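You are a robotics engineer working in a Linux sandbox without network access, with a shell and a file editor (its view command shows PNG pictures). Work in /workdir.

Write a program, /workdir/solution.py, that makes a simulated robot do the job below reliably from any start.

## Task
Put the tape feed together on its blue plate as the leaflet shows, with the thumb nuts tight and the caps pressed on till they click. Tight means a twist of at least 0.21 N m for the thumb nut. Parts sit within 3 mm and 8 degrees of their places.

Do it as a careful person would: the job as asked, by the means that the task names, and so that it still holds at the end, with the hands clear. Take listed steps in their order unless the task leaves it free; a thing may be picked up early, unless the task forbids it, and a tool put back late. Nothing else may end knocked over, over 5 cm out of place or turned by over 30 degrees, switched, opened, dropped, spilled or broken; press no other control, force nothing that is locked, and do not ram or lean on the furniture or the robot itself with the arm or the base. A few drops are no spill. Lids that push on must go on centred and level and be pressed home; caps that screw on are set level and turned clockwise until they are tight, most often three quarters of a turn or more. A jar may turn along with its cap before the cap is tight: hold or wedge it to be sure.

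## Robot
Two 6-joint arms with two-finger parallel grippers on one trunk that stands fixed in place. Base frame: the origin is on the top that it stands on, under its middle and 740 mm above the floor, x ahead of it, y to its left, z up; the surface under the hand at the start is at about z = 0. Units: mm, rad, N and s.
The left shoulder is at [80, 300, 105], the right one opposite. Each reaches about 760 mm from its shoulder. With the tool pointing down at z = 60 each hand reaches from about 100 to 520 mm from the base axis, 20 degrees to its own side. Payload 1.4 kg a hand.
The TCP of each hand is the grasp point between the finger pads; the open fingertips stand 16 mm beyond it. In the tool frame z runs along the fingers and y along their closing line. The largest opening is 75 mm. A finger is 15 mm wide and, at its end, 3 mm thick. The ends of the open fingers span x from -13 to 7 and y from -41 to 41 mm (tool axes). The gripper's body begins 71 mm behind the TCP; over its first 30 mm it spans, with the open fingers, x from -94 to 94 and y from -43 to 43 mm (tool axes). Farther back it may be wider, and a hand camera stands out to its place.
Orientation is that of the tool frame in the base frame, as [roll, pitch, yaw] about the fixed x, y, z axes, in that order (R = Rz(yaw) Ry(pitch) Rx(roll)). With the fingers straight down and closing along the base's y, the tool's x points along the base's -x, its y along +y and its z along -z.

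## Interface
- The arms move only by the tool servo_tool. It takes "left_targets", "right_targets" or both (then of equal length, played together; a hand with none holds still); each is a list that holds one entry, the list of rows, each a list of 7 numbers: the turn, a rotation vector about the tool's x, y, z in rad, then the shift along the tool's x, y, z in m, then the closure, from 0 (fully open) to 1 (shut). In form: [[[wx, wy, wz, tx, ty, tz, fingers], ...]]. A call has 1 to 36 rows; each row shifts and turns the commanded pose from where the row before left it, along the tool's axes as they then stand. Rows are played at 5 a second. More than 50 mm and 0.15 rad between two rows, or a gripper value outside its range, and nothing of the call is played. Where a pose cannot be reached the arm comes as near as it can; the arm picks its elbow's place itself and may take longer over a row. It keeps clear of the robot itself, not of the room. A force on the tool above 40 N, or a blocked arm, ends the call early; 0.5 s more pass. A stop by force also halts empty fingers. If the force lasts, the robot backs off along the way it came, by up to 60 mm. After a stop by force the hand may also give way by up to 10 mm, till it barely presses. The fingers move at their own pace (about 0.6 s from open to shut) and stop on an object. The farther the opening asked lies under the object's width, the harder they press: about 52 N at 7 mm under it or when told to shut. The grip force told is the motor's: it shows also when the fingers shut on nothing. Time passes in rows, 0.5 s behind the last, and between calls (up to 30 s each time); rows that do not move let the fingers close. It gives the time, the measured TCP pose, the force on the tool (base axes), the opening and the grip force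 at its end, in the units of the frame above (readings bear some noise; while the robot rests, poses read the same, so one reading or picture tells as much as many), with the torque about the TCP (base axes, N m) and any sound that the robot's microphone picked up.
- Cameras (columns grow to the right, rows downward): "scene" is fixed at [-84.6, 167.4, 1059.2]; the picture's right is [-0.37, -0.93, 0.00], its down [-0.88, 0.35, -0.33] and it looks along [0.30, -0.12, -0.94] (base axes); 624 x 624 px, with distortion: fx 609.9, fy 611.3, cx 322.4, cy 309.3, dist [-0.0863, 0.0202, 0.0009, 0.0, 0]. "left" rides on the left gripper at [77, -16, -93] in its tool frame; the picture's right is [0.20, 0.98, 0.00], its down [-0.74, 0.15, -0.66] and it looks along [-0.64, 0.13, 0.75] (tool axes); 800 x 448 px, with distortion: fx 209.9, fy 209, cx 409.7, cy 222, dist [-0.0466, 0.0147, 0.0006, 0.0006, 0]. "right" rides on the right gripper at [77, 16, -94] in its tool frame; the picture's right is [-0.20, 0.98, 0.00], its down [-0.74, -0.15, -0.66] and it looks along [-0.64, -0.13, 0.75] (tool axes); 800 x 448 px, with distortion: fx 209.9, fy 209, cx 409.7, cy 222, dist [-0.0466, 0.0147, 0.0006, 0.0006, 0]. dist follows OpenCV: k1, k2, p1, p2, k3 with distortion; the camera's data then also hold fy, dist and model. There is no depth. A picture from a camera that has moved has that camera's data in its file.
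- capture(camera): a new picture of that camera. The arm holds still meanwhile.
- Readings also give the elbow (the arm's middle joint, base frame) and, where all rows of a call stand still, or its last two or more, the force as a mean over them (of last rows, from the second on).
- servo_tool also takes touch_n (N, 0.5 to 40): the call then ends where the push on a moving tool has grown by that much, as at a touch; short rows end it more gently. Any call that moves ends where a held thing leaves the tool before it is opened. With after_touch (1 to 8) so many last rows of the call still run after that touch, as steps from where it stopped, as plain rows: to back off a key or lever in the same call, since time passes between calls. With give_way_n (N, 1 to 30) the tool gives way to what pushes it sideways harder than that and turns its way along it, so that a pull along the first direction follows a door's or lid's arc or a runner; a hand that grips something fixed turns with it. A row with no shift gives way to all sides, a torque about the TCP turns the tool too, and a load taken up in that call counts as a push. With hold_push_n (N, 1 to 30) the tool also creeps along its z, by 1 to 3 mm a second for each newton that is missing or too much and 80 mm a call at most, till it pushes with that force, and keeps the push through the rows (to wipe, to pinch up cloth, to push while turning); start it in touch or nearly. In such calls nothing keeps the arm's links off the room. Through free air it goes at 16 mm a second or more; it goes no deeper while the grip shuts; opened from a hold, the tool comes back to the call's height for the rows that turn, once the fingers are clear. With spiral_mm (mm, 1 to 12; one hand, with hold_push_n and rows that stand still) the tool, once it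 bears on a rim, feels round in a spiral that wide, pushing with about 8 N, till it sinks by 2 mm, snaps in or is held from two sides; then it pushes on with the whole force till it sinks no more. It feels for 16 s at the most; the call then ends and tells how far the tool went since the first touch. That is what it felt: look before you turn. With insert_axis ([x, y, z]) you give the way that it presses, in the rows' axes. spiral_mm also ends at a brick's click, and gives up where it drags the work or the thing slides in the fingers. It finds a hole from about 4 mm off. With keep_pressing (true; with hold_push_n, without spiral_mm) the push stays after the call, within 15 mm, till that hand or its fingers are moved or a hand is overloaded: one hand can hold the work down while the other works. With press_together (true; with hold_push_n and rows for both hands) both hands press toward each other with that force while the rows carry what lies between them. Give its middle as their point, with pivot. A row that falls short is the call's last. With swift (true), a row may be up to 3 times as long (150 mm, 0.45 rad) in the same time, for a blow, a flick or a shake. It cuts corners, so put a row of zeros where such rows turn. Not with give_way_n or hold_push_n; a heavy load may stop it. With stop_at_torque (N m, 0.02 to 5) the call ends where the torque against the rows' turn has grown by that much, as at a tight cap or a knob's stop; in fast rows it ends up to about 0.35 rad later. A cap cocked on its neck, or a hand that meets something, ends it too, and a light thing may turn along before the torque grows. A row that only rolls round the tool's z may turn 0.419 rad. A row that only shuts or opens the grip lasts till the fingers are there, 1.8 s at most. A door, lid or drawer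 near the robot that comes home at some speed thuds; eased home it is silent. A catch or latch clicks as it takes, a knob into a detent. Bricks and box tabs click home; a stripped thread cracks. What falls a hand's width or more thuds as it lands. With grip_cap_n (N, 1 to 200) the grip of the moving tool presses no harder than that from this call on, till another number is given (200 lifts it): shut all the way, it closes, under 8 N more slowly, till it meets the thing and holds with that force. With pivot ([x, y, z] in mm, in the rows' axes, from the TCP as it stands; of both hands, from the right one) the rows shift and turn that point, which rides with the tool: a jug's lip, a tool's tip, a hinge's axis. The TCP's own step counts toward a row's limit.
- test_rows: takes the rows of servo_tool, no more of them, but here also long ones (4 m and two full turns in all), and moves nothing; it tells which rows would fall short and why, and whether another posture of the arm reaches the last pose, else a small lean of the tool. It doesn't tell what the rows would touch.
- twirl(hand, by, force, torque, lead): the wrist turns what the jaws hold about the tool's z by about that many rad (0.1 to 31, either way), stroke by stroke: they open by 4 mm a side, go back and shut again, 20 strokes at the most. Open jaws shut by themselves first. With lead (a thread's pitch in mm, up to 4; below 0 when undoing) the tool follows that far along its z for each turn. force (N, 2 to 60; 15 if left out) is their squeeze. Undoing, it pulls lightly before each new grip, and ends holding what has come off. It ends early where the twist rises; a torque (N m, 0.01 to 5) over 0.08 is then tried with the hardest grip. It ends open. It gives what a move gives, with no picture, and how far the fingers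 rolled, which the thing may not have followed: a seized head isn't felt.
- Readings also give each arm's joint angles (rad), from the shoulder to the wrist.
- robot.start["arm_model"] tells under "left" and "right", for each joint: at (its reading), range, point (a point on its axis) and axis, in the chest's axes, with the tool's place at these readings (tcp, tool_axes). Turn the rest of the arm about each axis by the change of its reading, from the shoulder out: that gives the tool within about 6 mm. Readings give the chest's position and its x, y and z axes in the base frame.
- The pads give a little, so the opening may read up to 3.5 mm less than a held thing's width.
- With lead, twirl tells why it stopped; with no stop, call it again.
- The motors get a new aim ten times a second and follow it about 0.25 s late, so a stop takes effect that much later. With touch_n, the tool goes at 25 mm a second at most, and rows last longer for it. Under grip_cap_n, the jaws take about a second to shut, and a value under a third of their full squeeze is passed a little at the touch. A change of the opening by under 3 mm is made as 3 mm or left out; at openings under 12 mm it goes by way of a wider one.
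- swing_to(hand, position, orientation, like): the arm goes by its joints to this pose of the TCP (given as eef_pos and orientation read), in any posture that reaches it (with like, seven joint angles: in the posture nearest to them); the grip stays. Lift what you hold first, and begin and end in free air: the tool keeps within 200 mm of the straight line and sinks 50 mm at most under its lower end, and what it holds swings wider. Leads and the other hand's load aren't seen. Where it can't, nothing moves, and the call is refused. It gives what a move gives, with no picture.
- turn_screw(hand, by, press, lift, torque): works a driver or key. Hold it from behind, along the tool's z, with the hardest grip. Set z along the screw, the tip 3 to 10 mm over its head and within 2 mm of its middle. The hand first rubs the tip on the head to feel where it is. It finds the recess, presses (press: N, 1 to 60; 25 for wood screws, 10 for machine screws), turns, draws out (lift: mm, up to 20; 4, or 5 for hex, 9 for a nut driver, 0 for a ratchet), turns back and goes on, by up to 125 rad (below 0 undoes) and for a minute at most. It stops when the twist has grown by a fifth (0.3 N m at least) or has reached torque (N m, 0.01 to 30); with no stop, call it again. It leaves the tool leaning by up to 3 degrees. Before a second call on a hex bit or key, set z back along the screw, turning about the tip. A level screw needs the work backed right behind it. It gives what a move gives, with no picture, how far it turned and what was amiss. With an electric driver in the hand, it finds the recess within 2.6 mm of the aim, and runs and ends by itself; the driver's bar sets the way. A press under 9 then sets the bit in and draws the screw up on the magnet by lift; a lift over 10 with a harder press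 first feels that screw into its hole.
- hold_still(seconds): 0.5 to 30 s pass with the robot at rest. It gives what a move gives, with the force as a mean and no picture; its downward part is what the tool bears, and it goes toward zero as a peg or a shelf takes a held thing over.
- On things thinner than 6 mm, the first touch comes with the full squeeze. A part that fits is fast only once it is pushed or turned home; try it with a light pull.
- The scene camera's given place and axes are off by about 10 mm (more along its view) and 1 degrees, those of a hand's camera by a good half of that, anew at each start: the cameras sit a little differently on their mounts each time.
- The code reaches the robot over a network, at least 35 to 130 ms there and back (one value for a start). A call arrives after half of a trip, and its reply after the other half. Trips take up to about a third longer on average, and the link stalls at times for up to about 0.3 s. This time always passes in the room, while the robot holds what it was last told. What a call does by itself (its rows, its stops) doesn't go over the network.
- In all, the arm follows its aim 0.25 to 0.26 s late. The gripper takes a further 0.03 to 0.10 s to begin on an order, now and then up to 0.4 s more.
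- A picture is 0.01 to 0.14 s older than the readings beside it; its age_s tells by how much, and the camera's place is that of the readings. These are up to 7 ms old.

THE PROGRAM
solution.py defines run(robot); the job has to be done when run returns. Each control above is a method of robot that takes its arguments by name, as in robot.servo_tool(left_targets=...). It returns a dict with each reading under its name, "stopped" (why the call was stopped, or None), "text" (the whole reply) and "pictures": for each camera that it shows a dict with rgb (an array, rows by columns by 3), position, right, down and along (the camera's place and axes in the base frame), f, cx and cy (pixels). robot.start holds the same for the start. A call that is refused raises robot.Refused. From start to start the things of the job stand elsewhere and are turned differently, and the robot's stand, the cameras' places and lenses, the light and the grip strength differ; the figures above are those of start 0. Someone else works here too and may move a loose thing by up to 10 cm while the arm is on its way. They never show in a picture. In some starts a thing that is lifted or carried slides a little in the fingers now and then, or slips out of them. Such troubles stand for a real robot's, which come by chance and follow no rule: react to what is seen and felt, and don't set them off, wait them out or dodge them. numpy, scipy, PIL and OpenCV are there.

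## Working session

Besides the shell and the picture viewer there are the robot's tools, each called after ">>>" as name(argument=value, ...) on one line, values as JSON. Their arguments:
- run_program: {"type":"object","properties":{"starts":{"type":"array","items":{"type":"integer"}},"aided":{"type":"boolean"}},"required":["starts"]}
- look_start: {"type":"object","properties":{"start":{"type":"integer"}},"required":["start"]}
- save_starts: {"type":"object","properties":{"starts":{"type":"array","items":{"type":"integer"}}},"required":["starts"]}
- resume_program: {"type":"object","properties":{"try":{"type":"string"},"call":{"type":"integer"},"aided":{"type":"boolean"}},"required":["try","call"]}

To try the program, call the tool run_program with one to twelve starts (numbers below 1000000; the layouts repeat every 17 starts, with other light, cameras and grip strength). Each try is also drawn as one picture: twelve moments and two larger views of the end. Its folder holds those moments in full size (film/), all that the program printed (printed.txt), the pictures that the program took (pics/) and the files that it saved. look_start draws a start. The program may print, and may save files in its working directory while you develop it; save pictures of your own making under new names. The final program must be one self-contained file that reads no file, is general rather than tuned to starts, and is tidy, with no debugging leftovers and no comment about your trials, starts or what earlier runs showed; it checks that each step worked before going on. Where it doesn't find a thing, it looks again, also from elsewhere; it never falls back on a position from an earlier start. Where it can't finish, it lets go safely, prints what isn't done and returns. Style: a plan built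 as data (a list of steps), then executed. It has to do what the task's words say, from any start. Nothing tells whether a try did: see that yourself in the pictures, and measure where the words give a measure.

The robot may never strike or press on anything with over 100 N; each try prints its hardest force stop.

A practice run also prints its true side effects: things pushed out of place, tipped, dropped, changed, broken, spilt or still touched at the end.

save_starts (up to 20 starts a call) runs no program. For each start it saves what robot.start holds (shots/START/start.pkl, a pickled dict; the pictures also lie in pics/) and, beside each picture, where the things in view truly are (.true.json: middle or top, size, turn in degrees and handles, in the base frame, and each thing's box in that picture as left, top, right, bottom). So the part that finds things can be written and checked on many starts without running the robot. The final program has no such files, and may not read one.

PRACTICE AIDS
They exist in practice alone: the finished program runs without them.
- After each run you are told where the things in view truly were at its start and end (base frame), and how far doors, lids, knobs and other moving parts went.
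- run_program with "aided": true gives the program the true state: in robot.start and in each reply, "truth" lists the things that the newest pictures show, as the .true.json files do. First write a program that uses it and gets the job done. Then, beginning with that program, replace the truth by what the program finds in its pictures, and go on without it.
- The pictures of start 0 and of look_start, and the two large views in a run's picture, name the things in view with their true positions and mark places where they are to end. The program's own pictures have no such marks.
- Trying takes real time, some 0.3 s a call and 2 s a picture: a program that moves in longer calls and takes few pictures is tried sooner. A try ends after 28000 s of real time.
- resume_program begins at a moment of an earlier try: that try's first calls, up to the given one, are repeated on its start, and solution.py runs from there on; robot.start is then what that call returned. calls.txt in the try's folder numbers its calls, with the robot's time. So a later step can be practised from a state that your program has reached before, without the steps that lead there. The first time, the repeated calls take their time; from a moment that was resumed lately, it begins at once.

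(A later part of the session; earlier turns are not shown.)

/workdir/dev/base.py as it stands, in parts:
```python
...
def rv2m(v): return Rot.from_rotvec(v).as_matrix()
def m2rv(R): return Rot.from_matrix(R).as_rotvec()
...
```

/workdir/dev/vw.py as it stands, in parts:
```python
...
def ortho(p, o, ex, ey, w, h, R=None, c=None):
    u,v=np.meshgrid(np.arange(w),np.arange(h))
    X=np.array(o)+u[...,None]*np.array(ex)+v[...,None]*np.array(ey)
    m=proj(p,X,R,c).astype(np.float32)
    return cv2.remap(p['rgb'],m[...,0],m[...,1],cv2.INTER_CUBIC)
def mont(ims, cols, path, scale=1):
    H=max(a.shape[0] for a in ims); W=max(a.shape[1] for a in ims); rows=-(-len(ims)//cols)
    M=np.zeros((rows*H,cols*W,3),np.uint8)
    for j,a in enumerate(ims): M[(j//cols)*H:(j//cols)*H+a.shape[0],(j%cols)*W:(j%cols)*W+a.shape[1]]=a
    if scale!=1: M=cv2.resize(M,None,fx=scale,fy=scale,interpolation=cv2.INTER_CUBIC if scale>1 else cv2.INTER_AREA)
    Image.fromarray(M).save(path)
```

>>> run_program(starts=[0,3,7], aided=true)

```text
start 0: the program ran to its end; ended at 138 s after 126 calls; force stops 0; side effects: none; picture: runs/005_start0/film.png
truly, at the start (base frame, mm): brake washer middle [114.0, 108.0, 4.0], turned 109.0 degrees; reel platter middle [285.0, 305.0, 12.0], turned 174.0 degrees; small tape reel middle [453.0, 189.0, 10.0], turned 50.0 degrees; keeper disc middle [464.0, 294.0, 8.0], turned -148.0 degrees; roller bush middle [260.0, -160.0, 5.0], turned 135.0 degrees; roller bush middle [111.0, 37.0, 5.0], turned -130.0 degrees; drive roller middle [477.0, -39.0, 11.0], turned -42.0 degrees; pinch roller middle [417.0, -405.0, 11.0], turned -48.0 degrees; roller bridge middle [239.0, -259.0, 5.0], turned -94.0 degrees; guide roller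 middle [214.0, 27.0, 12.0], turned 155.0 degrees; guide roller middle [425.0, -146.0, 12.0], turned 112.0 degrees; tape guide middle [495.0, -343.0, 20.0], turned -175.0 degrees; thumb nut middle [340.0, -162.0, 8.0], turned 16.0 degrees; thumb nut middle [479.0, -277.0, 8.0], turned -10.0 degrees; thumb nut middle [191.0, -109.0, 8.0], turned 74.0 degrees; post cap middle [215.0, -201.0, 8.0], turned -176.0 degrees
truly, at the end (base frame, mm): brake washer middle [114.0, 108.0, 4.0], turned 109.0 degrees; reel platter middle [285.0, 305.0, 12.0], turned 174.0 degrees; small tape reel middle [453.0, 189.0, 10.0], turned 50.0 degrees; keeper disc middle [464.0, 294.0, 8.0], turned -148.0 degrees; roller bush middle [260.0, -160.0, 5.0], turned 135.0 degrees; roller bush middle [111.0, 37.0, 5.0], turned -130.0 degrees; drive roller middle [477.0, -39.0, 11.0], turned -42.0 degrees; pinch roller middle [417.0, -405.0, 11.0], turned -48.0 degrees; roller bridge middle [239.0, -259.0, 5.0], turned -94.0 degrees; guide roller middle [214.0, 27.0, 12.0], turned 155.0 degrees; guide roller middle [425.0, -146.0, 12.0], turned 112.0 degrees; tape guide middle [495.0, -343.0, 20.0], turned -175.0 degrees; thumb nut middle [340.0, -162.0, 8.0], turned 16.0 degrees; thumb nut middle [479.0, -277.0, 8.0], turned -10.0 degrees; thumb nut middle [191.0, -109.0, 8.0], turned 74.0 degrees; post cap middle [215.0, -201.0, 8.0], turned -176.0 degrees
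open 75.0 None
 t 91.6 cmd [302.5  65.2 133.2] err [-0.1 -3.2  0.5] rot [-0.7 -0.3  0.8] F [-2.9, 1.5, -1.8] T [-0.01, -0.02, 0.04] open 75.0 None
 t 94.7 cmd [378.9  58.4 124.2] err [3.9 0.  1.5] rot [-0.1 -0.4 -0.4] F [-3.7, 2.8, -2.6] T [-0.03, -0.05, -0.06] open 75.0 None
 t 96.1 cmd [335.6  -6.8 119.8] err [ 0.2  3.7 -2. ] rot [ 0.9  0.4 -0.8] F [3.6, -3.1, 0.9] T [0.04, 0.01, -0.03] open 75.0 None
 t 97.9 cmd [377.2  74.1 111.3] err [-0.4  3.5 -2.8] rot [ 0.9  0.2 -0.4] F [2.3, -2.8, 1.0] T [0.06, 0.05, 0.0] open 75.0 None
 t 100.8 cmd [301.6 179.8 112.9] err [ 1.3 -1.7 -0.2] rot [-0.8  0.1  0.7] F [2.8, -1.7, 1.5] T [-0.01, 0.01, 0.02] open 75.0 None
 t 103.6 cmd [387.  109.8 115.9] err [ 1.9  0.  -0.9] rot [ 0.1 -0.8 -0.6] F [-3.0, 1.4, -1.2] T [-0.02, -0.06, -0.03] open 75.0 None
 t 105.3 cmd [326.   60.7 119.3] err [ 2.8 -3.2  0.3] rot [-0.7 -0.1  0.7] F [-3.7, 2.8, -1.1] T [-0.06, -0.01, 0.04] open 75.0 None
 t 108.3 cmd [345.5  63.7 128.7] err [-1.4  0.9 -1.4] rot [0.3 0.4 0.8] F [2.6, -1.5, 1.1] T [0.03, 0.07, 0.03] open 75.0 None
 t 111.3 cmd [374.5 104.3 113.6] err [-1.3  2.  -1.7] rot [ 0.9  0.4 -0.6] F [0.4, -0.7, -0.2] T [0.07, 0.02, -0.01] open 75.0 None
 t 113.2 cmd [262.8 172.9 121.2] err [ 0.2 -3.7 -2.2] rot [-0.9 -0.   0.7] F [1.6, -1.2, 0.8] T [-0.04, -0.02, 0.04] open 75.0 None
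 t 115.0 cmd [354.   -3.6 110.6] err [ 2.  -1.5  1.7] rot [-0.5 -0.8 -0.3] F [-3.5, 4.0, -1.2] T [0.0, -0.06, -0.03] open 75.0 None
 t 117.5 cmd [277.  170.9 109.6] err [ 2.6  0.1 -0.9] rot [ 0.3 -0.5 -0.2] F [2.3, -1.2, 0.1] T [0.05, -0.08, 0.03] open 75.0 None
 t 119.1 cmd [372.   42.5 109. ] err [3.1 0.1 0.9] rot [-0.7 -0.8 -0.3] F [-4.5, 2.6, -2.1] T [-0.02, -0.01, -0.05] open 75.0 None
 t 122.8 cmd [282.6  92.  118.5] err [-2.   2.4 -0.4] rot [0.4 0.2 1.1] F [2.0, -1.8, 1.9] T [0.07, 0.03, 0.03] open 75.0 None
 t 126.9 cmd [385.4 117.6 130.4] err [ 0.9  1.6 -1. ] rot [ 0.2 -0.9 -0.5] F [0.4, 0.2, 0.4] T [0.05, -0.06, -0.03] open 75.0 None
 t 128.8 cmd [270.1  58.5 107.8] err [-0.3 -2.8 -2.6] rot [-0.5  0.   0.5] F [1.2, -1.8, 0.0] T [-0.03, 0.03, 0.03] open 75.0 None
 t 131.0 cmd [294.9  44.8 107.9] err [-3.4  0.3  0.8] rot [-0.4  0.7  1. ] F [-3.0, 2.8, -1.8] T [0.01, 0.03, 0.03] open 75.0 None
 t 133.7 cmd [353.1  -3.5 117.9] err [1.1 0.9 0.3] rot [-0.3 -0.6 -0.4] F [-3.5, 3.0, -2.2] T [0.02, -0.07, -0.02] open 75.0 None
 t 135.5 cmd [315.6  -6.2 107.5] err [ 0.9 -1.8  0.9] rot [-0.7 -0.1  0.9] F [-2.3, 2.3, -0.7] T [-0.04, 0.02, 0.04] open 75.0 None

start 3: the program ran to its end; ended at 142 s after 126 calls; force stops 0; side effects: none; picture: runs/005_start3/film.png
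truly, at the start (base frame, mm): brake washer middle [465.0, 323.0, 4.0], turned 92.0 degrees; reel platter middle [340.0, 235.0, 12.0], turned -90.0 degrees; small tape reel middle [486.0, 73.0, 10.0], turned -11.0 degrees; keeper disc middle [203.0, 241.0, 8.0], turned 171.0 degrees; roller bush middle [276.0, -360.0, 5.0], turned 36.0 degrees; roller bush middle [364.0, -182.0, 5.0], turned 89.0 degrees; drive roller middle [198.0, -25.0, 11.0], turned -7.0 degrees; pinch roller middle [455.0, -312.0, 11.0], turned 171.0 degrees; roller bridge middle [448.0, -147.0, 5.0], turned 91.0 degrees; guide roller middle [190.0, 38.0, 12.0], turned -103.0 degrees; guide roller middle [242.0, -252.0, 12.0], turned -162.0 degrees; tape guide middle [203.0, -112.0, 20.0], turned 45.0 degrees; thumb nut middle [459.0, -87.0, 8.0], turned -133.0 degrees; thumb nut middle [494.0, 262.0, 8.0], turned 110.0 degrees; thumb nut middle [469.0, 180.0, 8.0], turned -76.0 degrees; post cap middle [361.0, -249.0, 8.0], turned 53.0 degrees
truly, at the end (base frame, mm): brake washer middle [465.0, 323.0, 4.0], turned 92.0 degrees; reel platter middle [340.0, 235.0, 12.0], turned -90.0 degrees; small tape reel middle [486.0, 73.0, 10.0], turned -11.0 degrees; keeper disc middle [203.0, 241.0, 8.0], turned 171.0 degrees; roller bush middle [276.0, -360.0, 5.0], turned 36.0 degrees; roller bush middle [364.0, -182.0, 5.0], turned 89.0 degrees; drive roller middle [198.0, -25.0, 11.0], turned -7.0 degrees; pinch roller middle [455.0, -312.0, 11.0], turned 171.0 degrees; roller bridge middle [448.0, -147.0, 5.0], turned 91.0 degrees; guide roller middle [190.0, 38.0, 12.0], turned -103.0 degrees; guide roller middle [242.0, -252.0, 12.0], turned -162.0 degrees; tape guide middle [203.0,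 -112.0, 20.0], turned 45.0 degrees; thumb nut middle [459.0, -87.0, 8.0], turned -133.0 degrees; thumb nut middle [494.0, 262.0, 8.0], turned 110.0 degrees; thumb nut middle [469.0, 180.0, 8.0], turned -76.0 degrees; post cap middle [361.0, -249.0, 8.0], turned 53.0 degrees
pen 74.6 None
 t 94.9 cmd [302.5  65.2 133.2] err [ 0.8 -0.8 -0.5] rot [-0.5 -0.4  0.6] F [-2.9, 3.2, -1.8] T [-0.03, -0.03, 0.03] open 74.6 None
 t 98.0 cmd [378.9  58.4 124.2] err [ 1.8 -0.1  1.2] rot [-0.2 -0.8 -0.6] F [-2.9, 2.6, -2.3] T [-0.02, -0.03, -0.02] open 74.6 None
 t 99.6 cmd [335.6  -6.8 119.8] err [-1.6  2.6 -1.6] rot [ 1.   0.5 -0.5] F [3.3, -2.4, 1.9] T [0.04, -0.02, -0.02] open 74.6 None
 t 101.5 cmd [377.2  74.1 111.3] err [-2.2  3.1 -2.8] rot [ 0.8  0.5 -0.4] F [3.3, -1.3, 0.9] T [0.04, 0.05, -0.05] open 74.6 None
 t 104.4 cmd [301.6 179.8 112.9] err [-0.4 -1.2 -0.4] rot [-0.5  0.3  0.7] F [1.3, -0.5, 1.3] T [-0.01, 0.05, 0.01] open 74.6 None
 t 107.3 cmd [387.  109.8 115.9] err [ 1.1  0.5 -0.1] rot [ 0.2 -0.6 -0.5] F [-3.1, 0.2, -1.9] T [0.0, -0.02, -0.02] open 74.6 None
 t 109.0 cmd [326.   60.7 119.3] err [ 0.8 -1.8 -0.8] rot [-0.7 -0.3  0.6] F [-2.9, 2.9, -1.7] T [-0.02, 0.0, -0.01] open 74.6 None
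 t 112.1 cmd [345.5  63.7 128.7] err [-1.8  1.5 -2.3] rot [0.4 0.4 0.7] F [3.2, -3.2, 1.3] T [0.03, 0.08, 0.02] open 74.6 None
 t 115.2 cmd [374.5 104.3 113.6] err [-1.5  2.5 -1.8] rot [ 0.7  0.3 -0.6] F [0.9, -0.7, -0.6] T [0.03, 0.04, 0.01] open 74.6 None
 t 117.1 cmd [262.8 172.9 121.2] err [-0.2 -3.5  0.8] rot [-1.  -0.1  0.8] F [2.1, -0.3, 1.4] T [-0.06, -0.02, 0.01] open 74.6 None
 t 119.0 cmd [354.   -3.6 110.6] err [ 1.6 -1.6  1.3] rot [-0.5 -1.  -0.2] F [-3.9, 4.3, -0.6] T [-0.05, -0.04, 0.0] open 74.6 None
 t 121.5 cmd [277.  170.9 109.6] err [ 0.9  1.5 -1.3] rot [ 0.2 -0.3 -0.2] F [1.8, -1.5, -0.3] T [0.02, -0.03, -0.04] open 74.6 None
 t 123.2 cmd [372.   42.5 109. ] err [ 1.1 -1.8  0.6] rot [-1.  -0.7 -0.3] F [-4.3, 4.1, -1.4] T [-0.03, -0.04, 0.0] open 74.6 None
 t 126.9 cmd [282.6  92.  118.5] err [-1.   2.2 -0. ] rot [0.3 0.4 1.1] F [2.4, -2.3, 0.6] T [0.03, 0.04, 0.02] open 74.6 None
 t 131.0 cmd [385.4 117.6 130.4] err [1.9 1.4 0.2] rot [ 0.1 -0.8 -0.7] F [-1.6, 2.2, -0.9] T [0.0, -0.03, 0.01] open 74.6 None
 t 132.9 cmd [270.1  58.5 107.8] err [ 1.9 -1.9 -0.8] rot [-0.7  0.2  0.7] F [2.8, -1.8, 0.7] T [-0.03, -0.01, 0.05] open 74.6 None
 t 135.2 cmd [294.9  44.8 107.9] err [-2.5  1.5  0.3] rot [-0.1  0.5  0.7] F [-1.7, 2.1, -1.9] T [0.0, 0.02, 0.03] open 74.6 None
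 t 137.9 cmd [353.1  -3.5 117.9] err [2.8 0.  1.1] rot [-0.1 -0.7 -0.5] F [-3.7, 2.6, -1.2] T [0.01, -0.05, -0.03] open 74.6 None
 t 139.8 cmd [315.6  -6.2 107.5] err [-0.1 -3.1  0.2] rot [-1.  -0.2  0.9] F [0.6, -1.5, 0.4] T [-0.08, 0.0, 0.01] open 74.6 None

start 7: the program ran to its end; ended at 140 s after 126 calls; force stops 0; side effects: none; picture: runs/005_start7/film.png
truly, at the start (base frame, mm): brake washer middle [199.0, 203.0, 4.0], turned 107.0 degrees; reel platter middle [197.0, 330.0, 12.0], turned 50.0 degrees; small tape reel middle [489.0, 149.0, 10.0], turned 84.0 degrees; keeper disc middle [433.0, 291.0, 8.0], turned 88.0 degrees; roller bush middle [241.0, 118.0, 5.0], turned -8.0 degrees; roller bush middle [292.0, -246.0, 5.0], turned -106.0 degrees; drive roller middle [215.0, 36.0, 11.0], turned -90.0 degrees; pinch roller middle [252.0, -89.0, 11.0], turned 134.0 degrees; roller bridge middle [423.0, -203.0, 5.0], turned -37.0 degrees; guide roller middle [480.0, -23.0, 12.0], turned -84.0 degrees; guide roller middle [440.0, -360.0, 12.0], turned 154.0 degrees; tape guide middle [145.0, -158.0, 20.0], turned -13.0 degrees; thumb nut middle [340.0, 344.0, 8.0], turned 110.0 degrees; thumb nut middle [174.0, -79.0, 8.0], turned -3.0 degrees; thumb nut middle [143.0, 46.0, 8.0], turned -131.0 degrees; post cap middle [358.0, -220.0, 8.0], turned 111.0 degrees
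truly, at the end (base frame, mm): brake washer middle [199.0, 203.0, 4.0], turned 107.0 degrees; reel platter middle [197.0, 330.0, 12.0], turned 50.0 degrees; small tape reel middle [489.0, 149.0, 10.0], turned 84.0 degrees; keeper disc middle [433.0, 291.0, 8.0], turned 88.0 degrees; roller bush middle [241.0, 118.0, 5.0], turned -8.0 degrees; roller bush middle [292.0, -246.0, 5.0], turned -106.0 degrees; drive roller middle [215.0, 36.0, 11.0], turned -90.0 degrees; pinch roller middle [252.0, -89.0, 11.0], turned 134.0 degrees; roller bridge middle [423.0, -203.0, 5.0], turned -37.0 degrees; guide roller middle [480.0, -23.0, 12.0], turned -84.0 degrees; guide roller middle [440.0, -360.0, 12.0], turned 154.0 degrees; tape guide middle [145.0, -158.0, 20.0], turned -13.0 degrees; thumb nut middle [340.0, 344.0, 8.0], turned 110.0 degrees; thumb nut middle [174.0, -79.0, 8.0], turned -3.0 degrees; thumb nut middle [143.0, 46.0, 8.0], turned -131.0 degrees; post cap middle [358.0, -220.0, 8.0], turned 111.0 degrees
9 None
 t 93.1 cmd [302.5  65.2 133.2] err [-1.5 -2.2  0.6] rot [-0.6  0.1  0.8] F [-2.0, 3.1, -2.3] T [-0.05, -0.02, 0.06] open 74.9 None
 t 96.3 cmd [378.9  58.4 124.2] err [ 1.5 -1.6  1.9] rot [-0.2 -0.6 -0.6] F [-0.8, 0.4, -0.1] T [-0.02, -0.05, -0.02] open 74.9 None
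 t 97.7 cmd [335.6  -6.8 119.8] err [-1.5  4.3 -4. ] rot [ 0.9  0.4 -0.4] F [3.3, -3.2, 0.7] T [0.04, 0.0, -0.03] open 74.9 None
 t 99.6 cmd [377.2  74.1 111.3] err [-0.9  2.7 -2. ] rot [ 0.9  0.2 -0.5] F [3.6, -2.0, 0.1] T [0.03, -0.02, -0.03] open 74.9 None
 t 102.5 cmd [301.6 179.8 112.9] err [-3.  -0.1 -0.5] rot [-0.4  0.6  0.8] F [2.4, -2.0, 0.9] T [-0.02, 0.02, 0.03] open 74.9 None
 t 105.3 cmd [387.  109.8 115.9] err [2.8 1.2 0.9] rot [ 0.1 -0.8 -0.6] F [-3.5, 1.1, -1.5] T [0.03, -0.02, 0.02] open 74.9 None
 t 107.0 cmd [326.   60.7 119.3] err [ 1.2 -3.3  0.4] rot [-0.7 -0.1  0.6] F [-1.8, 1.6, -1.3] T [-0.05, 0.0, -0.02] open 74.9 None
 t 110.0 cmd [345.5  63.7 128.7] err [-0.4  1.  -1. ] rot [0.3 0.5 1.1] F [2.9, -3.2, 0.8] T [0.01, 0.01, -0.01] open 74.9 None
 t 113.1 cmd [374.5 104.3 113.6] err [-0.6  3.2 -2.4] rot [ 0.7  0.5 -0.4] F [-0.2, -1.0, 0.1] T [0.04, 0.0, -0.01] open 74.9 None
 t 114.9 cmd [262.8 172.9 121.2] err [-0.3 -5.5 -1.1] rot [-0.9 -0.   0.7] F [2.2, -0.3, 0.4] T [-0.06, 0.0, 0.04] open 74.9 None
 t 116.8 cmd [354.   -3.6 110.6] err [ 5.2 -3.4 -0.5] rot [-0.7 -1.  -0.3] F [-3.4, 3.6, -2.1] T [0.01, -0.02, -0.03] open 74.9 None
 t 119.3 cmd [277.  170.9 109.6] err [ 0.1 -0.4  1. ] rot [ 0.2 -0.2 -0.2] F [2.3, -1.7, 1.3] T [0.05, -0.02, -0.05] open 74.9 None
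 t 120.9 cmd [372.   42.5 109. ] err [-1.6 -0.7  1.2] rot [-1.1 -0.6 -0.5] F [-4.2, 3.7, -2.1] T [-0.02, -0.02, -0.03] open 74.9 None
 t 124.6 cmd [282.6  92.  118.5] err [-2.   2.6 -2.4] rot [0.4 0.3 1.3] F [2.6, -1.1, 0.3] T [0.05, -0.01, 0.05] open 74.9 None
 t 128.7 cmd [385.4 117.6 130.4] err [ 1.7  0.6 -0.4] rot [ 0.2 -0.8 -0.4] F [-2.8, 1.8, -2.4] T [0.01, -0.04, -0.03] open 74.9 None
 t 130.5 cmd [270.1  58.5 107.8] err [ 2.  -2.  -1.4] rot [-0.6  0.1  0.8] F [1.7, -2.7, 0.5] T [0.01, 0.02, 0.01] open 74.9 None
 t 132.8 cmd [294.9  44.8 107.9] err [-1.4  0.9  0.5] rot [-0.3  0.7  0.9] F [-0.8, 0.1, 0.4] T [0.02, 0.05, 0.03] open 74.9 None
 t 135.4 cmd [353.1  -3.5 117.9] err [ 2.1 -0.1 -0.1] rot [-0.1 -0.7 -0.6] F [-3.8, 3.2, -1.7] T [-0.02, -0.03, -0.04] open 74.9 None
 t 137.3 cmd [315.6  -6.2 107.5] err [ 2.  -1.9  1. ] rot [-0.9 -0.1  1. ] F [-2.8, 4.0, -1.8] T [-0.03, -0.01, 0.03] open 74.9 None
```

```bash
ls /workdir/runs
```

```text
002_start1
003_start0
004_start0
005_start0
005_start3
005_start7
```

```bash
cd /workdir; python3 -c "
import sys; sys.path.insert(0,'dev')
from vw import *
l=pickle.load(open('runs/004_start0/log.pkl','rb'))
ims=[a[3]['pictures'][a[1]]['rgb'][::-1,::-1] for a in l]
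mont([ims[9][140:420,320:600], ims[5][168:448,200:480]],2,'v/a.png',3.4)
s,l=pickle.load(open('runs/005_start0/log.pkl','rb'))
ims=[a[3]['pictures'][a[1]]['rgb'][::-1,::-1] for a in l]
g=lambda a:(255*(a/255.)**0.55).astype(np.uint8)
mont([g(ims[i][0:290,160:580]) for i in (0,3,5,30,33,35)],3,'v/b.png',1.5)
"
```

```text
(no output)
```

View /workdir/v/a.png

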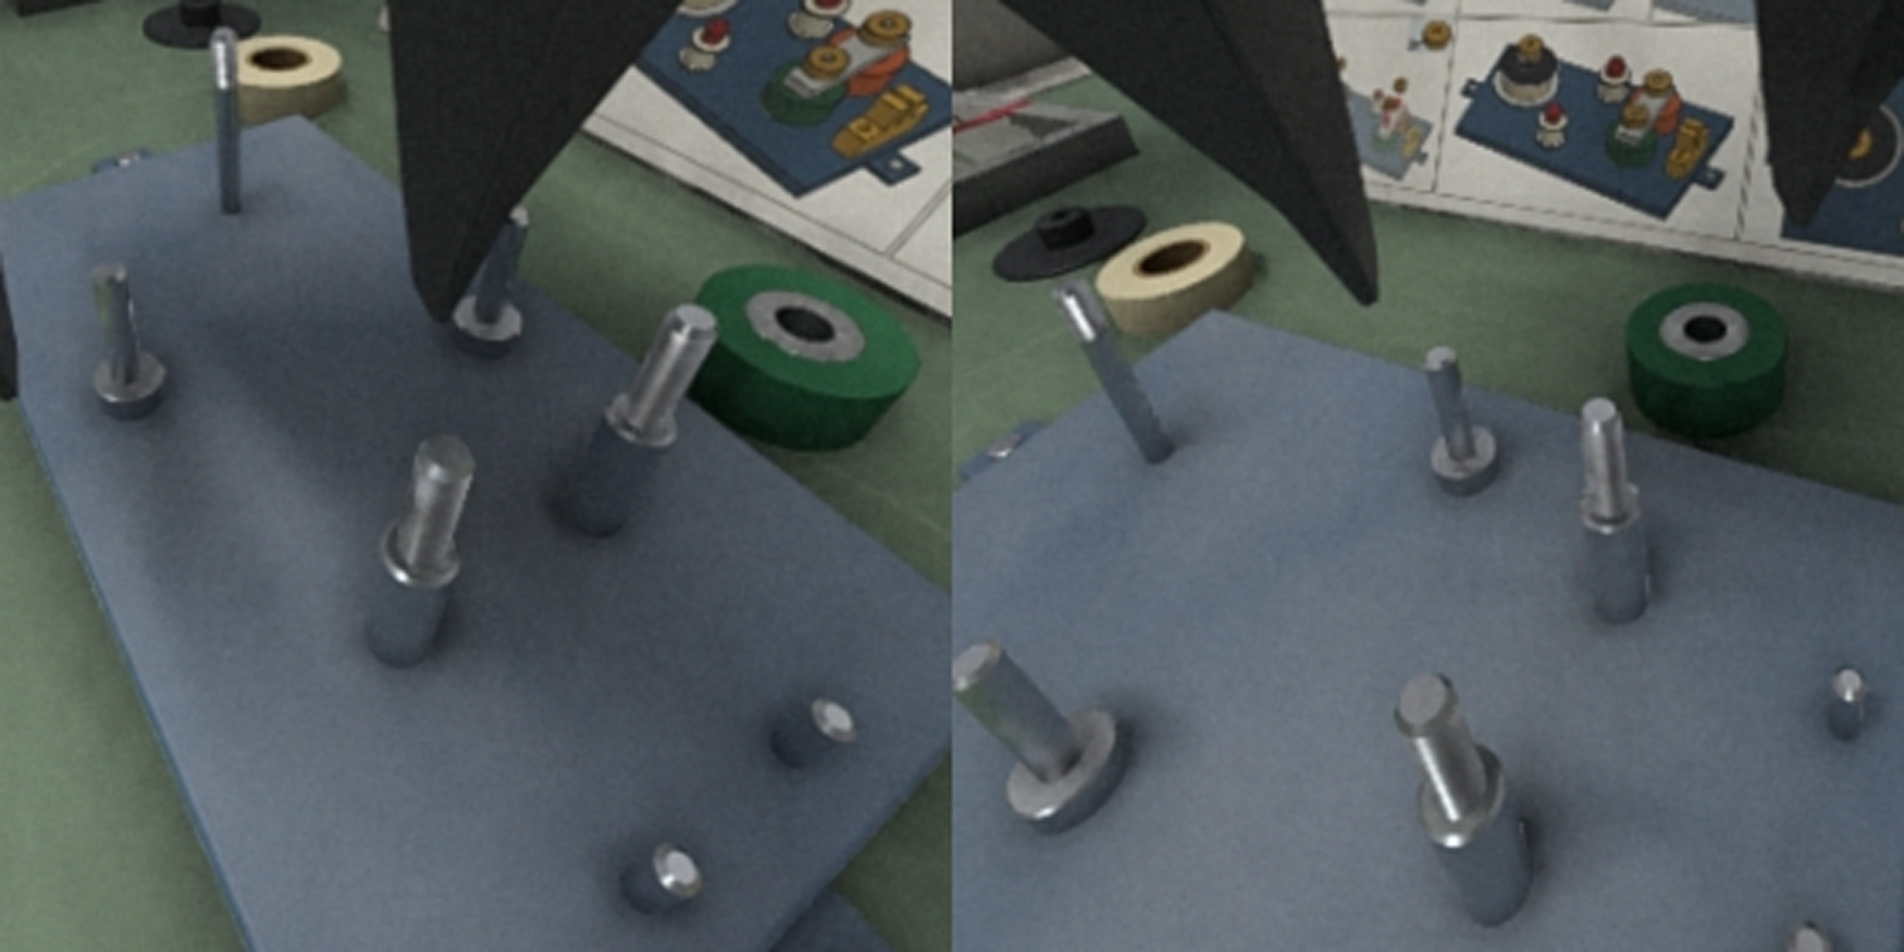

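View /workdir/v/b.png

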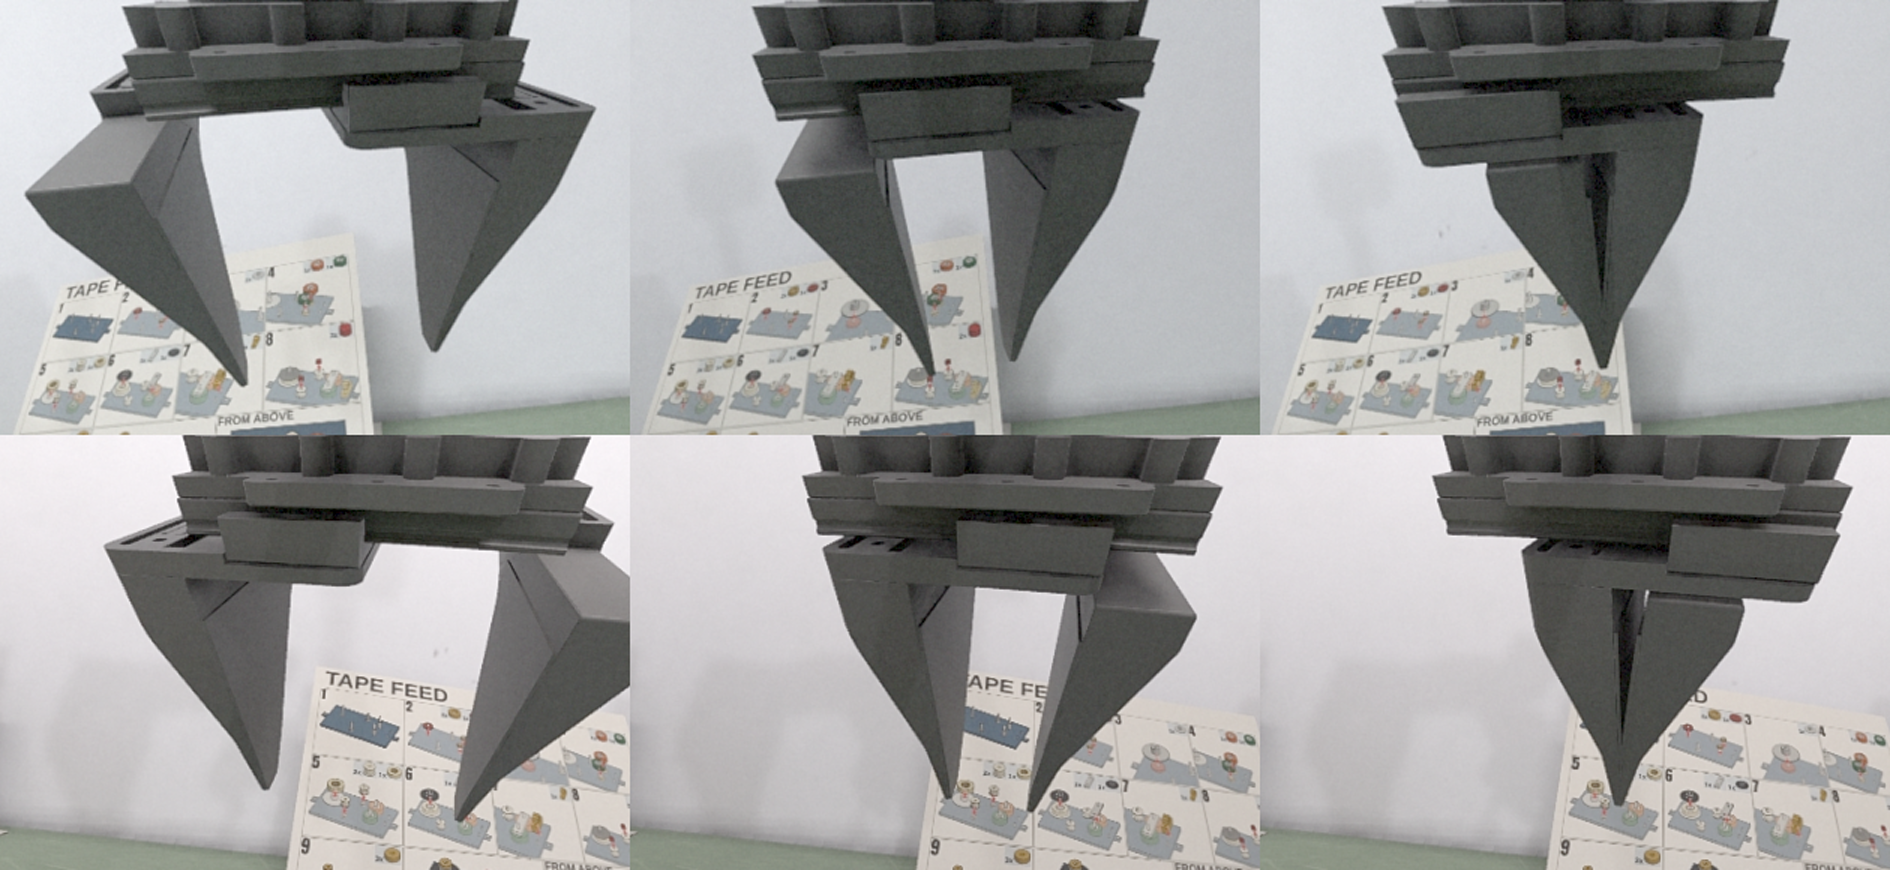

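```bash
cd /workdir; cat > dev/p1.py <<'EOF'
import sys; sys.path.insert(0,'dev')
from vw import *
from kin import *
s,l=pickle.load(open('runs/005_start0/log.pkl','rb'))
p=s['pictures']['scene']
o=ortho(p,[480,200,8],[0,-.5,0],[-.5,0,0],760,500)
ims=[o]
for i in (8,12,40):
    p=l[i][3]['pictures'][l[i][1]]
    ims.append(ortho(p,[480,200,8],[0,-.5,0],[-.5,0,0],760,500))
mont(ims,2,'v/a.png')
p=l[8][3]['pictures']['right']['rgb'].astype(float)
print(l[8][3]['pictures']['right']['rgb'].dtype)
EOF
python3 dev/p1.py
```

```text
uint8
```

View /workdir/v/a.png

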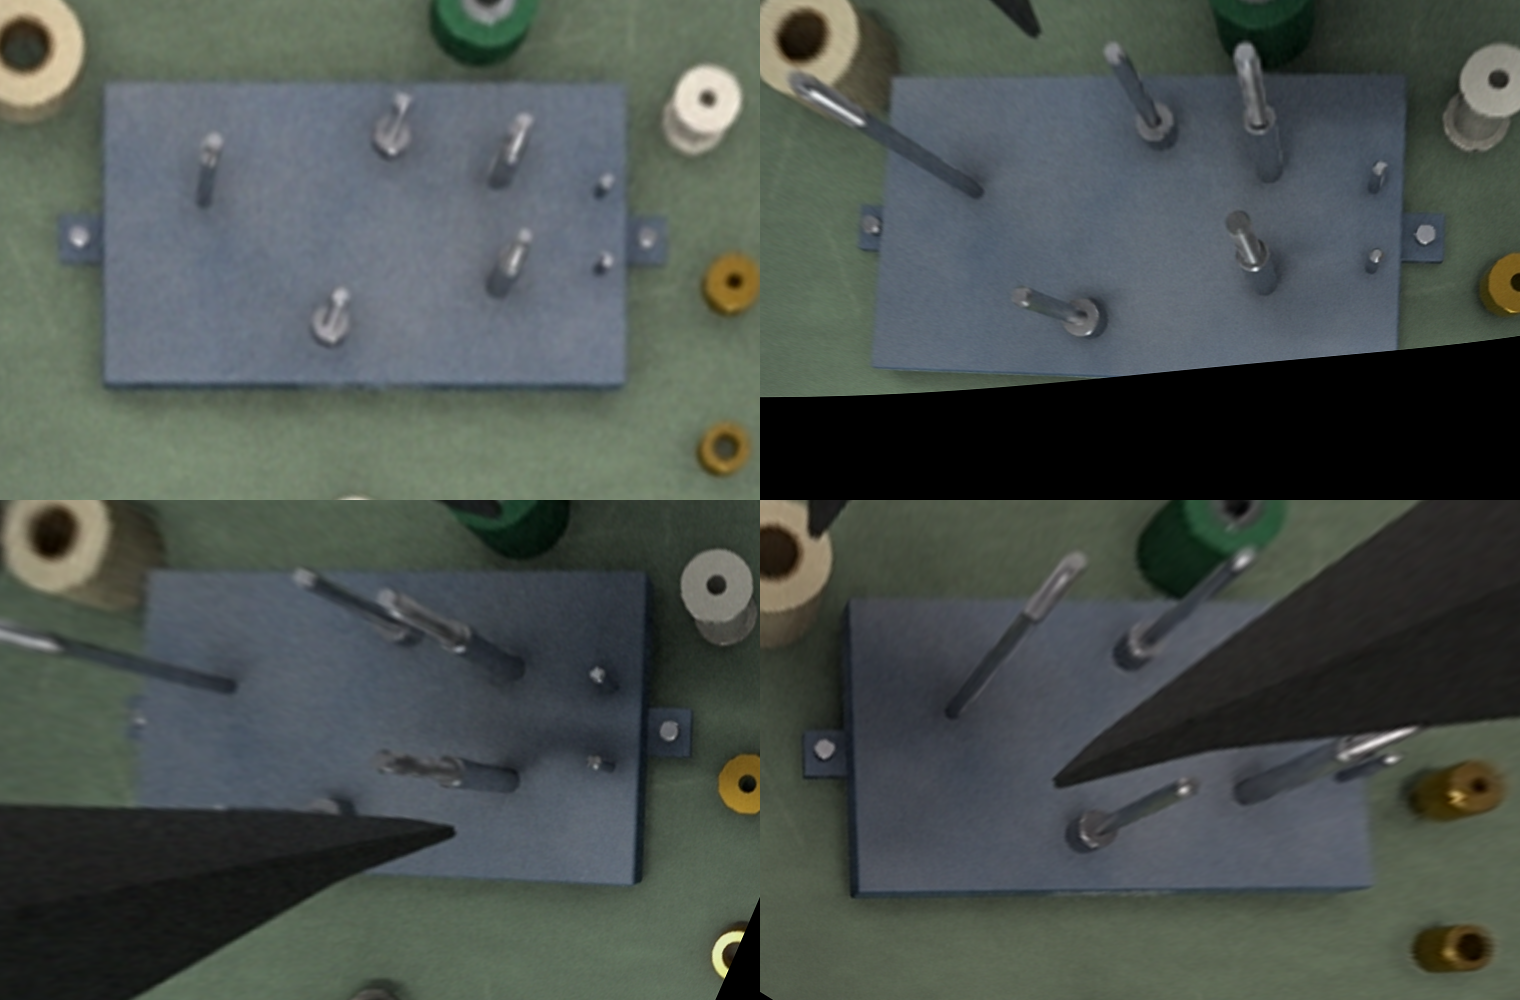

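```bash
cd /workdir; cat > dev/ef.py <<'EOF'
import numpy as np, cv2
from kin import rv2m, m2rv, Rz, Rot
class Shot:
    def __init__(s, p):
        s.rgb = p['rgb']; s.img = p['rgb'].astype(np.float32)
        s.lin = (s.img/255)**2.2
        s.f = np.array([p['f'], p['fy']]); s.mid = np.array([p['cx'], p['cy']]); s.dist = np.array(p['dist'], float)
        s.R = Rot.from_matrix(np.array([p['right'], p['down'], p['along']]).T).as_matrix(); s.c = np.array(p['position'], float)
        s.R0, s.c0 = s.R.copy(), s.c.copy()
        s.h, s.w = s.rgb.shape[:2]
    def pc(s, Y):
        z = np.maximum(Y[..., 2], 1e-3); x = np.clip(Y[..., 0]/z,-5,5); y = np.clip(Y[..., 1]/z,-5,5)
        k1, k2, p1, p2 = s.dist[:4]; r2 = x*x+y*y; g = 1+k1*r2+k2*r2*r2
        return np.stack([x*g+2*p1*x*y+p2*(r2+2*x*x), y*g+p1*(r2+2*y*y)+2*p2*x*y], -1)*s.f+s.mid
    def px(s, X): return s.pc((X - s.c) @ s.R)
    def rayc(s, uv):
        t = (np.asarray(uv,float) - s.mid)/s.f; x = t.copy()
        for _ in range(25):
            e = t - (s.pc(np.concatenate([x, np.ones(x.shape[:-1]+(1,))], -1)) - s.mid)/s.f
            r2=(x*x).sum(-1,keepdims=True)
            x += e/(1+2*s.dist[0]*r2+4*s.dist[1]*r2*r2)
        return np.concatenate([x, np.ones(x.shape[:-1]+(1,))], -1)
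    def inside(s, uv, m=3): return (uv[...,0]>m)&(uv[...,0]<s.w-1-m)&(uv[...,1]>m)&(uv[...,1]<s.h-1-m)
def samp(img, uv):
    uv = uv.astype(np.float32)
    return cv2.remap(img, uv[...,0], uv[...,1], cv2.INTER_LINEAR, borderMode=cv2.BORDER_REPLICATE)
def prof(img, uv, n, s, tw=(-1,0,1)):
    t = np.stack([-n[:,1], n[:,0]], -1)
    return sum(samp(img, uv[:,None]+n[:,None]*s[None,:,None]+k*t[:,None]) for k in tw)/len(tw)
EOF
cat > dev/p2.py <<'EOF'
import sys; sys.path.insert(0,'dev')
from ef import *
import pickle
np.set_printoptions(linewidth=200, suppress=True, precision=2)
for st in (0,3,7):
  s,l=pickle.load(open(f'runs/005_start{st}/log.pkl','rb'))
  for i in (0,30):
    im=l[i][3]['pictures'][l[i][1]]['rgb']
    r=im[448-100,:,1].astype(int)
    d=np.abs(np.diff(r)); k=np.argsort(-d)
    j=k[0]; print(st,i,r[j-5:j+7], 'noise', (im[300:330,20:50].astype(float)-cv2.GaussianBlur(im.astype(float),(0,0),3)[300:330,20:50]).std((0,1)), im[300:330,20:50].mean((0,1)))
s,l=pickle.load(open(f'runs/005_start0/log.pkl','rb'))
im=l[8][3]['pictures']['right']['rgb']
from vw import mont
mont([im[::-1,::-1]],1,'v/a.png')
S=Shot(l[8][3]['pictures']['right'])
u=S.px(np.array([437,40,8.])); print(u)
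x,y=int(u[0]),int(u[1]); print(im[y-10:y+10,x].T)
u=S.px(np.array([330,-112,8.])); print(u)
x,y=int(u[0]),int(u[1]); print(im[y,x-14:x+10].T)
EOF
python3 dev/p2.py
```

```text
0 0 [210 209 209 208 213 199 117  60  59  60  58  59] noise [2.11 2.26 2.65] [152.97 155.19 159.55]
0 30 [ 60  61  62  60  55  80 215 219 215 217 215 213] noise [11.62 11.38 11.38] [159.03 154.32 157.92]
3 0 [ 23  26  25  29  33  51 131 176 173 169 166 166] noise [27.15 27.88 27.68] [152.9  161.55 161.57]
3 30 [201 203 204 205 190 140  76  42  37  37  37  33] noise [1.82 1.73 1.76] [195.4  197.99 199.73]
7 0 [152 153 154 156 160 144  60  21  20  23  23  22] noise [7.51 7.52 7.25] [130.51 131.32 116.95]
7 30 [172 167 174 173 156 118  73  45  36  40  45  49] noise [2.08 2.06 2.06] [167.13 173.23 171.78]
[466.71 174.73]
[[ 91  88  88  86  89  89  87  84  83  86  87  88  87  89  84  80  81  83  81  84]
 [104 100  99 100 100 100  99  96  94  97  99 100 100 101  97  95  96  96  95  97]
 [116 113 113 112 115 114 113 110 108 109 111 113 112 109  97  85  82  79  79  82]]
[305.42  53.21]
[[ 58  56  54  59  68  80  83  84  83  84  86  86  84  84  85  85  83  84  87  87  86  88  87  86]
 [ 67  66  64  69  79  92  93  93  94  93  93  93  96  95  95  96  93  94  96  96  94  97  97  96]
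 [ 56  57  61  71  88 103 105 105 105 104 105 105 107 105 106 108 106 106 107 107 105 107 108 108]]
```

```bash
cd /workdir; cat >> dev/ef.py <<'EOF'

def refine_edge(img, uv, n, s0, half=2.5):
    """Sub-pixel step position along n near s0, with the step's size."""
    s = np.arange(-half-0.5, half+0.51, 0.5)
    for _ in range(2):
        P = prof(img, uv + n*s0[:,None], n, s)
        a = P[:, :3].mean(1); b = P[:, -3:].mean(1); d = b - a
        al = ((P[:, 2:-2] - a[:,None])*d[:,None]).sum(-1)/np.maximum((d*d).sum(-1),1e-9)[:,None]
        s0 = s0 + np.clip(-(al - 0.5).sum(1)*0.5, -1.5, 1.5)
    return s0, a, b
def gn(S, X, n, target, w, R, c, prior=None, huber=0.5):
    """Camera pose from normal offsets."""
    for it in range(6):
        Y = (X - c) @ R
        uv = S.pc(Y); r = ((target - uv)*n).sum(1)
        G = np.stack([((S.pc(Y + e*0.01) - uv)*n).sum(1)/0.01 for e in np.eye(3)], 1) @ R.T
        J = np.hstack([-G, -np.cross(X - c, G)])
        ww = w/(1+(r/huber)**2)
        H = J.T @ (J*ww[:,None]); g = J.T @ (ww*r)
        if prior is not None:
            Rp, cp, W = prior
            H = H + W; g = g + W @ np.r_[cp - c, m2rv(Rp @ R.T)]
        d = np.linalg.solve(H, g)
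        c = c + d[:3]; R = rv2m(d[3:]) @ R
    return R, c, r, H
def plate_edges(c, L=75, W=130, T=10, step=2.0):
    X=[];Tn=[];O=[];kind=[]
    for ax, sg in ((0,1),(0,-1),(1,1),(1,-1)):
        h = (L,W)[ax]; e = (W,L)[ax]
        t = np.arange(-e+4, e-3.9, step)
        P = np.zeros((len(t),3)); P[:,ax]=sg*h; P[:,1-ax]=t; P[:,2]=T
        o = np.zeros(3); o[ax]=sg; tt=np.zeros(3); tt[1-ax]=1
        near = sg*c[ax] > h
        X.append(P); Tn.append(np.tile(tt,(len(t),1))); O.append(np.tile(o,(len(t),1))); kind.append(np.full(len(t), 1 if near else 0))
        if near:
            P=P.copy(); P[:,2]=0
            k = (np.abs(t)>15)|(ax==0)
            X.append(P[k]); Tn.append(np.tile(tt,(k.sum(),1))); O.append(np.tile(o,(k.sum(),1))); kind.append(np.full(k.sum(), 2))
    return np.vstack(X), np.vstack(Tn), np.vstack(O), np.concatenate(kind)
def normals(S, X, T, O):
    uv = S.px(X); t = S.px(X+T*0.1)-uv; sc=np.linalg.norm(t,axis=1)*10; t/=np.maximum(np.linalg.norm(t,axis=1),1e-9)[:,None]
    n = np.stack([-t[:,1],t[:,0]],1)
    n *= np.where(((S.px(X+O*0.1)-uv)*n).sum(1)<0,-1,1)[:,None]
    return uv, n, sc
def blueness(img): return (img[...,2]-img[...,1])/(img[...,2]+img[...,1]+6)
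def fit_plate(S, dims=(75,130,10), space='img', reaches=(30,12,5)):
    b = blueness(cv2.GaussianBlur(S.img,(0,0),0.8))
    prior=(S.R.copy(), S.c.copy(), np.diag([1/15**2]*3+[1/0.06**2]*3))
    for reach in reaches:
        X,T,O,k = plate_edges(S.c, *dims)
        m = k!=1; X,T,O,k=X[m],T[m],O[m],k[m]
        uv,n,sc = normals(S,X,T,O)
        ok = S.inside(uv,4)
        s = np.arange(-reach-3, reach+3.1)
        P = prof(b, uv, n, s)
        ins=(P[:,:-6]+P[:,1:-5]+P[:,2:-4])/3; out=(P[:,6:]+P[:,5:-1]+P[:,4:-2])/3
        g = ins-out
        j = g.argmax(1); ok &= g.max(1)>0.08
        R,c,r,H = gn(S, X[ok], n[ok], (uv+n*s[3:-3][j][:,None])[ok], np.minimum(sc[ok],2)/20, S.R, S.c, prior, reach/5)
        S.R,S.c=R,c
    for it in range(2):
        X,T,O,k = plate_edges(S.c, *dims)
        uv,n,sc = normals(S,X,T,O)
        wid = np.abs(((S.px(X*[1,1,0]+[0,0,dims[2]])-S.px(X*[1,1,0]))*n).sum(1))
        s0,a,bb = refine_edge(S.img if space=='img' else S.lin*255, uv, n, np.zeros(len(uv)))
        _,a,bb = refine_edge(S.img, uv, n, np.zeros(len(uv)))
        ba,bo=blueness(a),blueness(bb)
        ok = S.inside(uv,6)&(np.abs(s0)<2)&(np.linalg.norm(a-bb,axis=1)>12)&((k==0)|(wid>3.5))
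        ok &= np.where(k==1, (a.sum(1)>bb.sum(1)*1.15)&(ba>np.median(ba)-0.04)&(bo>np.median(ba)-0.04), (ba-bo>0.08))
        tg=uv+n*s0[:,None]
        R,c,r,H = gn(S, X[ok], n[ok], tg[ok], np.minimum(sc[ok],2)*4, S.R, S.c, prior, 0.4)
        S.R,S.c=R,c
    return dict(X=X[ok],n=n[ok],tg=tg[ok],k=k[ok],r=r,H=H,O=O[ok],w=np.minimum(sc[ok],2))
EOF
cat > dev/p3.py <<'EOF'
import sys; sys.path.insert(0,'dev')
from ef import *
from vw import mont
import pickle
np.set_printoptions(linewidth=200, suppress=True, precision=2)
s,l=pickle.load(open(f'runs/005_start0/log.pkl','rb'))
ims=[]
for i,e in enumerate(l):
    if e[0]!='plate': continue
    S=Shot(e[3]['pictures'][e[1]]); S.c=S.c-[362,18,0]; c0=S.c.copy()
    o=fit_plate(S,(75,130,10))
    r=o['r']
    if i%3==0: print(i,len(r),[ (round(float(np.median(r[o['k']==k])),2),round(float(np.std(r[o['k']==k])),2)) for k in (0,1,2) if (o['k']==k).any()], S.c-c0, np.degrees(m2rv(S.R@S.R0.T)))
    im=S.rgb.copy()
    for u,q in zip(o['tg'],r): cv2.circle(im,(int(u[0]),int(u[1])),1,(255,0,0) if abs(q)>0.6 else (255,255,0),-1)
    ims.append(im[::-1,::-1])
mont(ims[::12],2,'v/a.png')
EOF
python3 dev/p3.py
```

```text
6 417 [(-0.02, 0.42), (-0.08, 0.21), (0.11, 0.68)] [-6.2  -7.01 -9.38] [ 2.55 -2.33  2.65]
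9 252 [(0.0, 0.23)] [ 0.01  0.89 -9.52] [ 2.44 -0.29  2.37]
12 352 [(-0.01, 0.33), (-0.09, 0.18), (0.69, 0.76)] [ -4.25  -0.47 -12.07] [ 3.05 -1.18  1.89]
15 381 [(0.01, 0.39), (-0.04, 0.31), (0.07, 0.6)] [ -5.35   3.43 -14.8 ] [ 3.06 -2.11  2.59]
18 338 [(-0.01, 0.28), (-0.04, 0.31), (0.07, 0.33)] [ -5.75  -1.93 -12.23] [ 3.19 -0.65  2.61]
21 188 [(0.01, 0.39)] [ -5.11   2.46 -12.16] [ 2.55 -0.48  1.68]
24 302 [(-0.01, 0.26), (-0.07, 0.21), (0.17, 0.4)] [ -3.67   0.06 -11.71] [ 2.92 -0.31  2.42]
27 444 [(0.02, 0.34), (-0.1, 0.23), (0.15, 0.26)] [ -8.69  -4.89 -10.19] [ 3.37 -0.86  2.32]
36 349 [(-0.02, 0.32), (-0.09, 0.36), (0.12, 0.43)] [ -5.79  -1.67 -12.72] [-1.89 -2.41 -1.07]
39 243 [(0.0, 0.22)] [-2.42 -6.93 -8.55] [-1.66 -2.03 -0.65]
42 280 [(-0.0, 0.27)] [-6.1  -2.18 -8.81] [-1.2  -2.4  -1.07]
45 324 [(0.02, 0.46), (-0.13, 0.1), (0.41, 0.5)] [-2.71 -2.28 -8.27] [-1.41 -2.84 -0.52]
48 282 [(-0.02, 0.25)] [-2.58 -7.38 -7.24] [-1.5  -2.33 -0.54]
51 184 [(-0.01, 0.2)] [-2.23 -4.36 -9.33] [-1.7  -2.14 -0.74]
54 138 [(0.01, 0.48)] [-3.7  -1.28 -1.86] [-1.96 -1.91 -0.83]
57 392 [(0.03, 0.26), (-0.11, 0.3), (0.2, 0.39)] [ -4.23  -3.5  -10.5 ] [-2.02 -2.37 -0.79]
```

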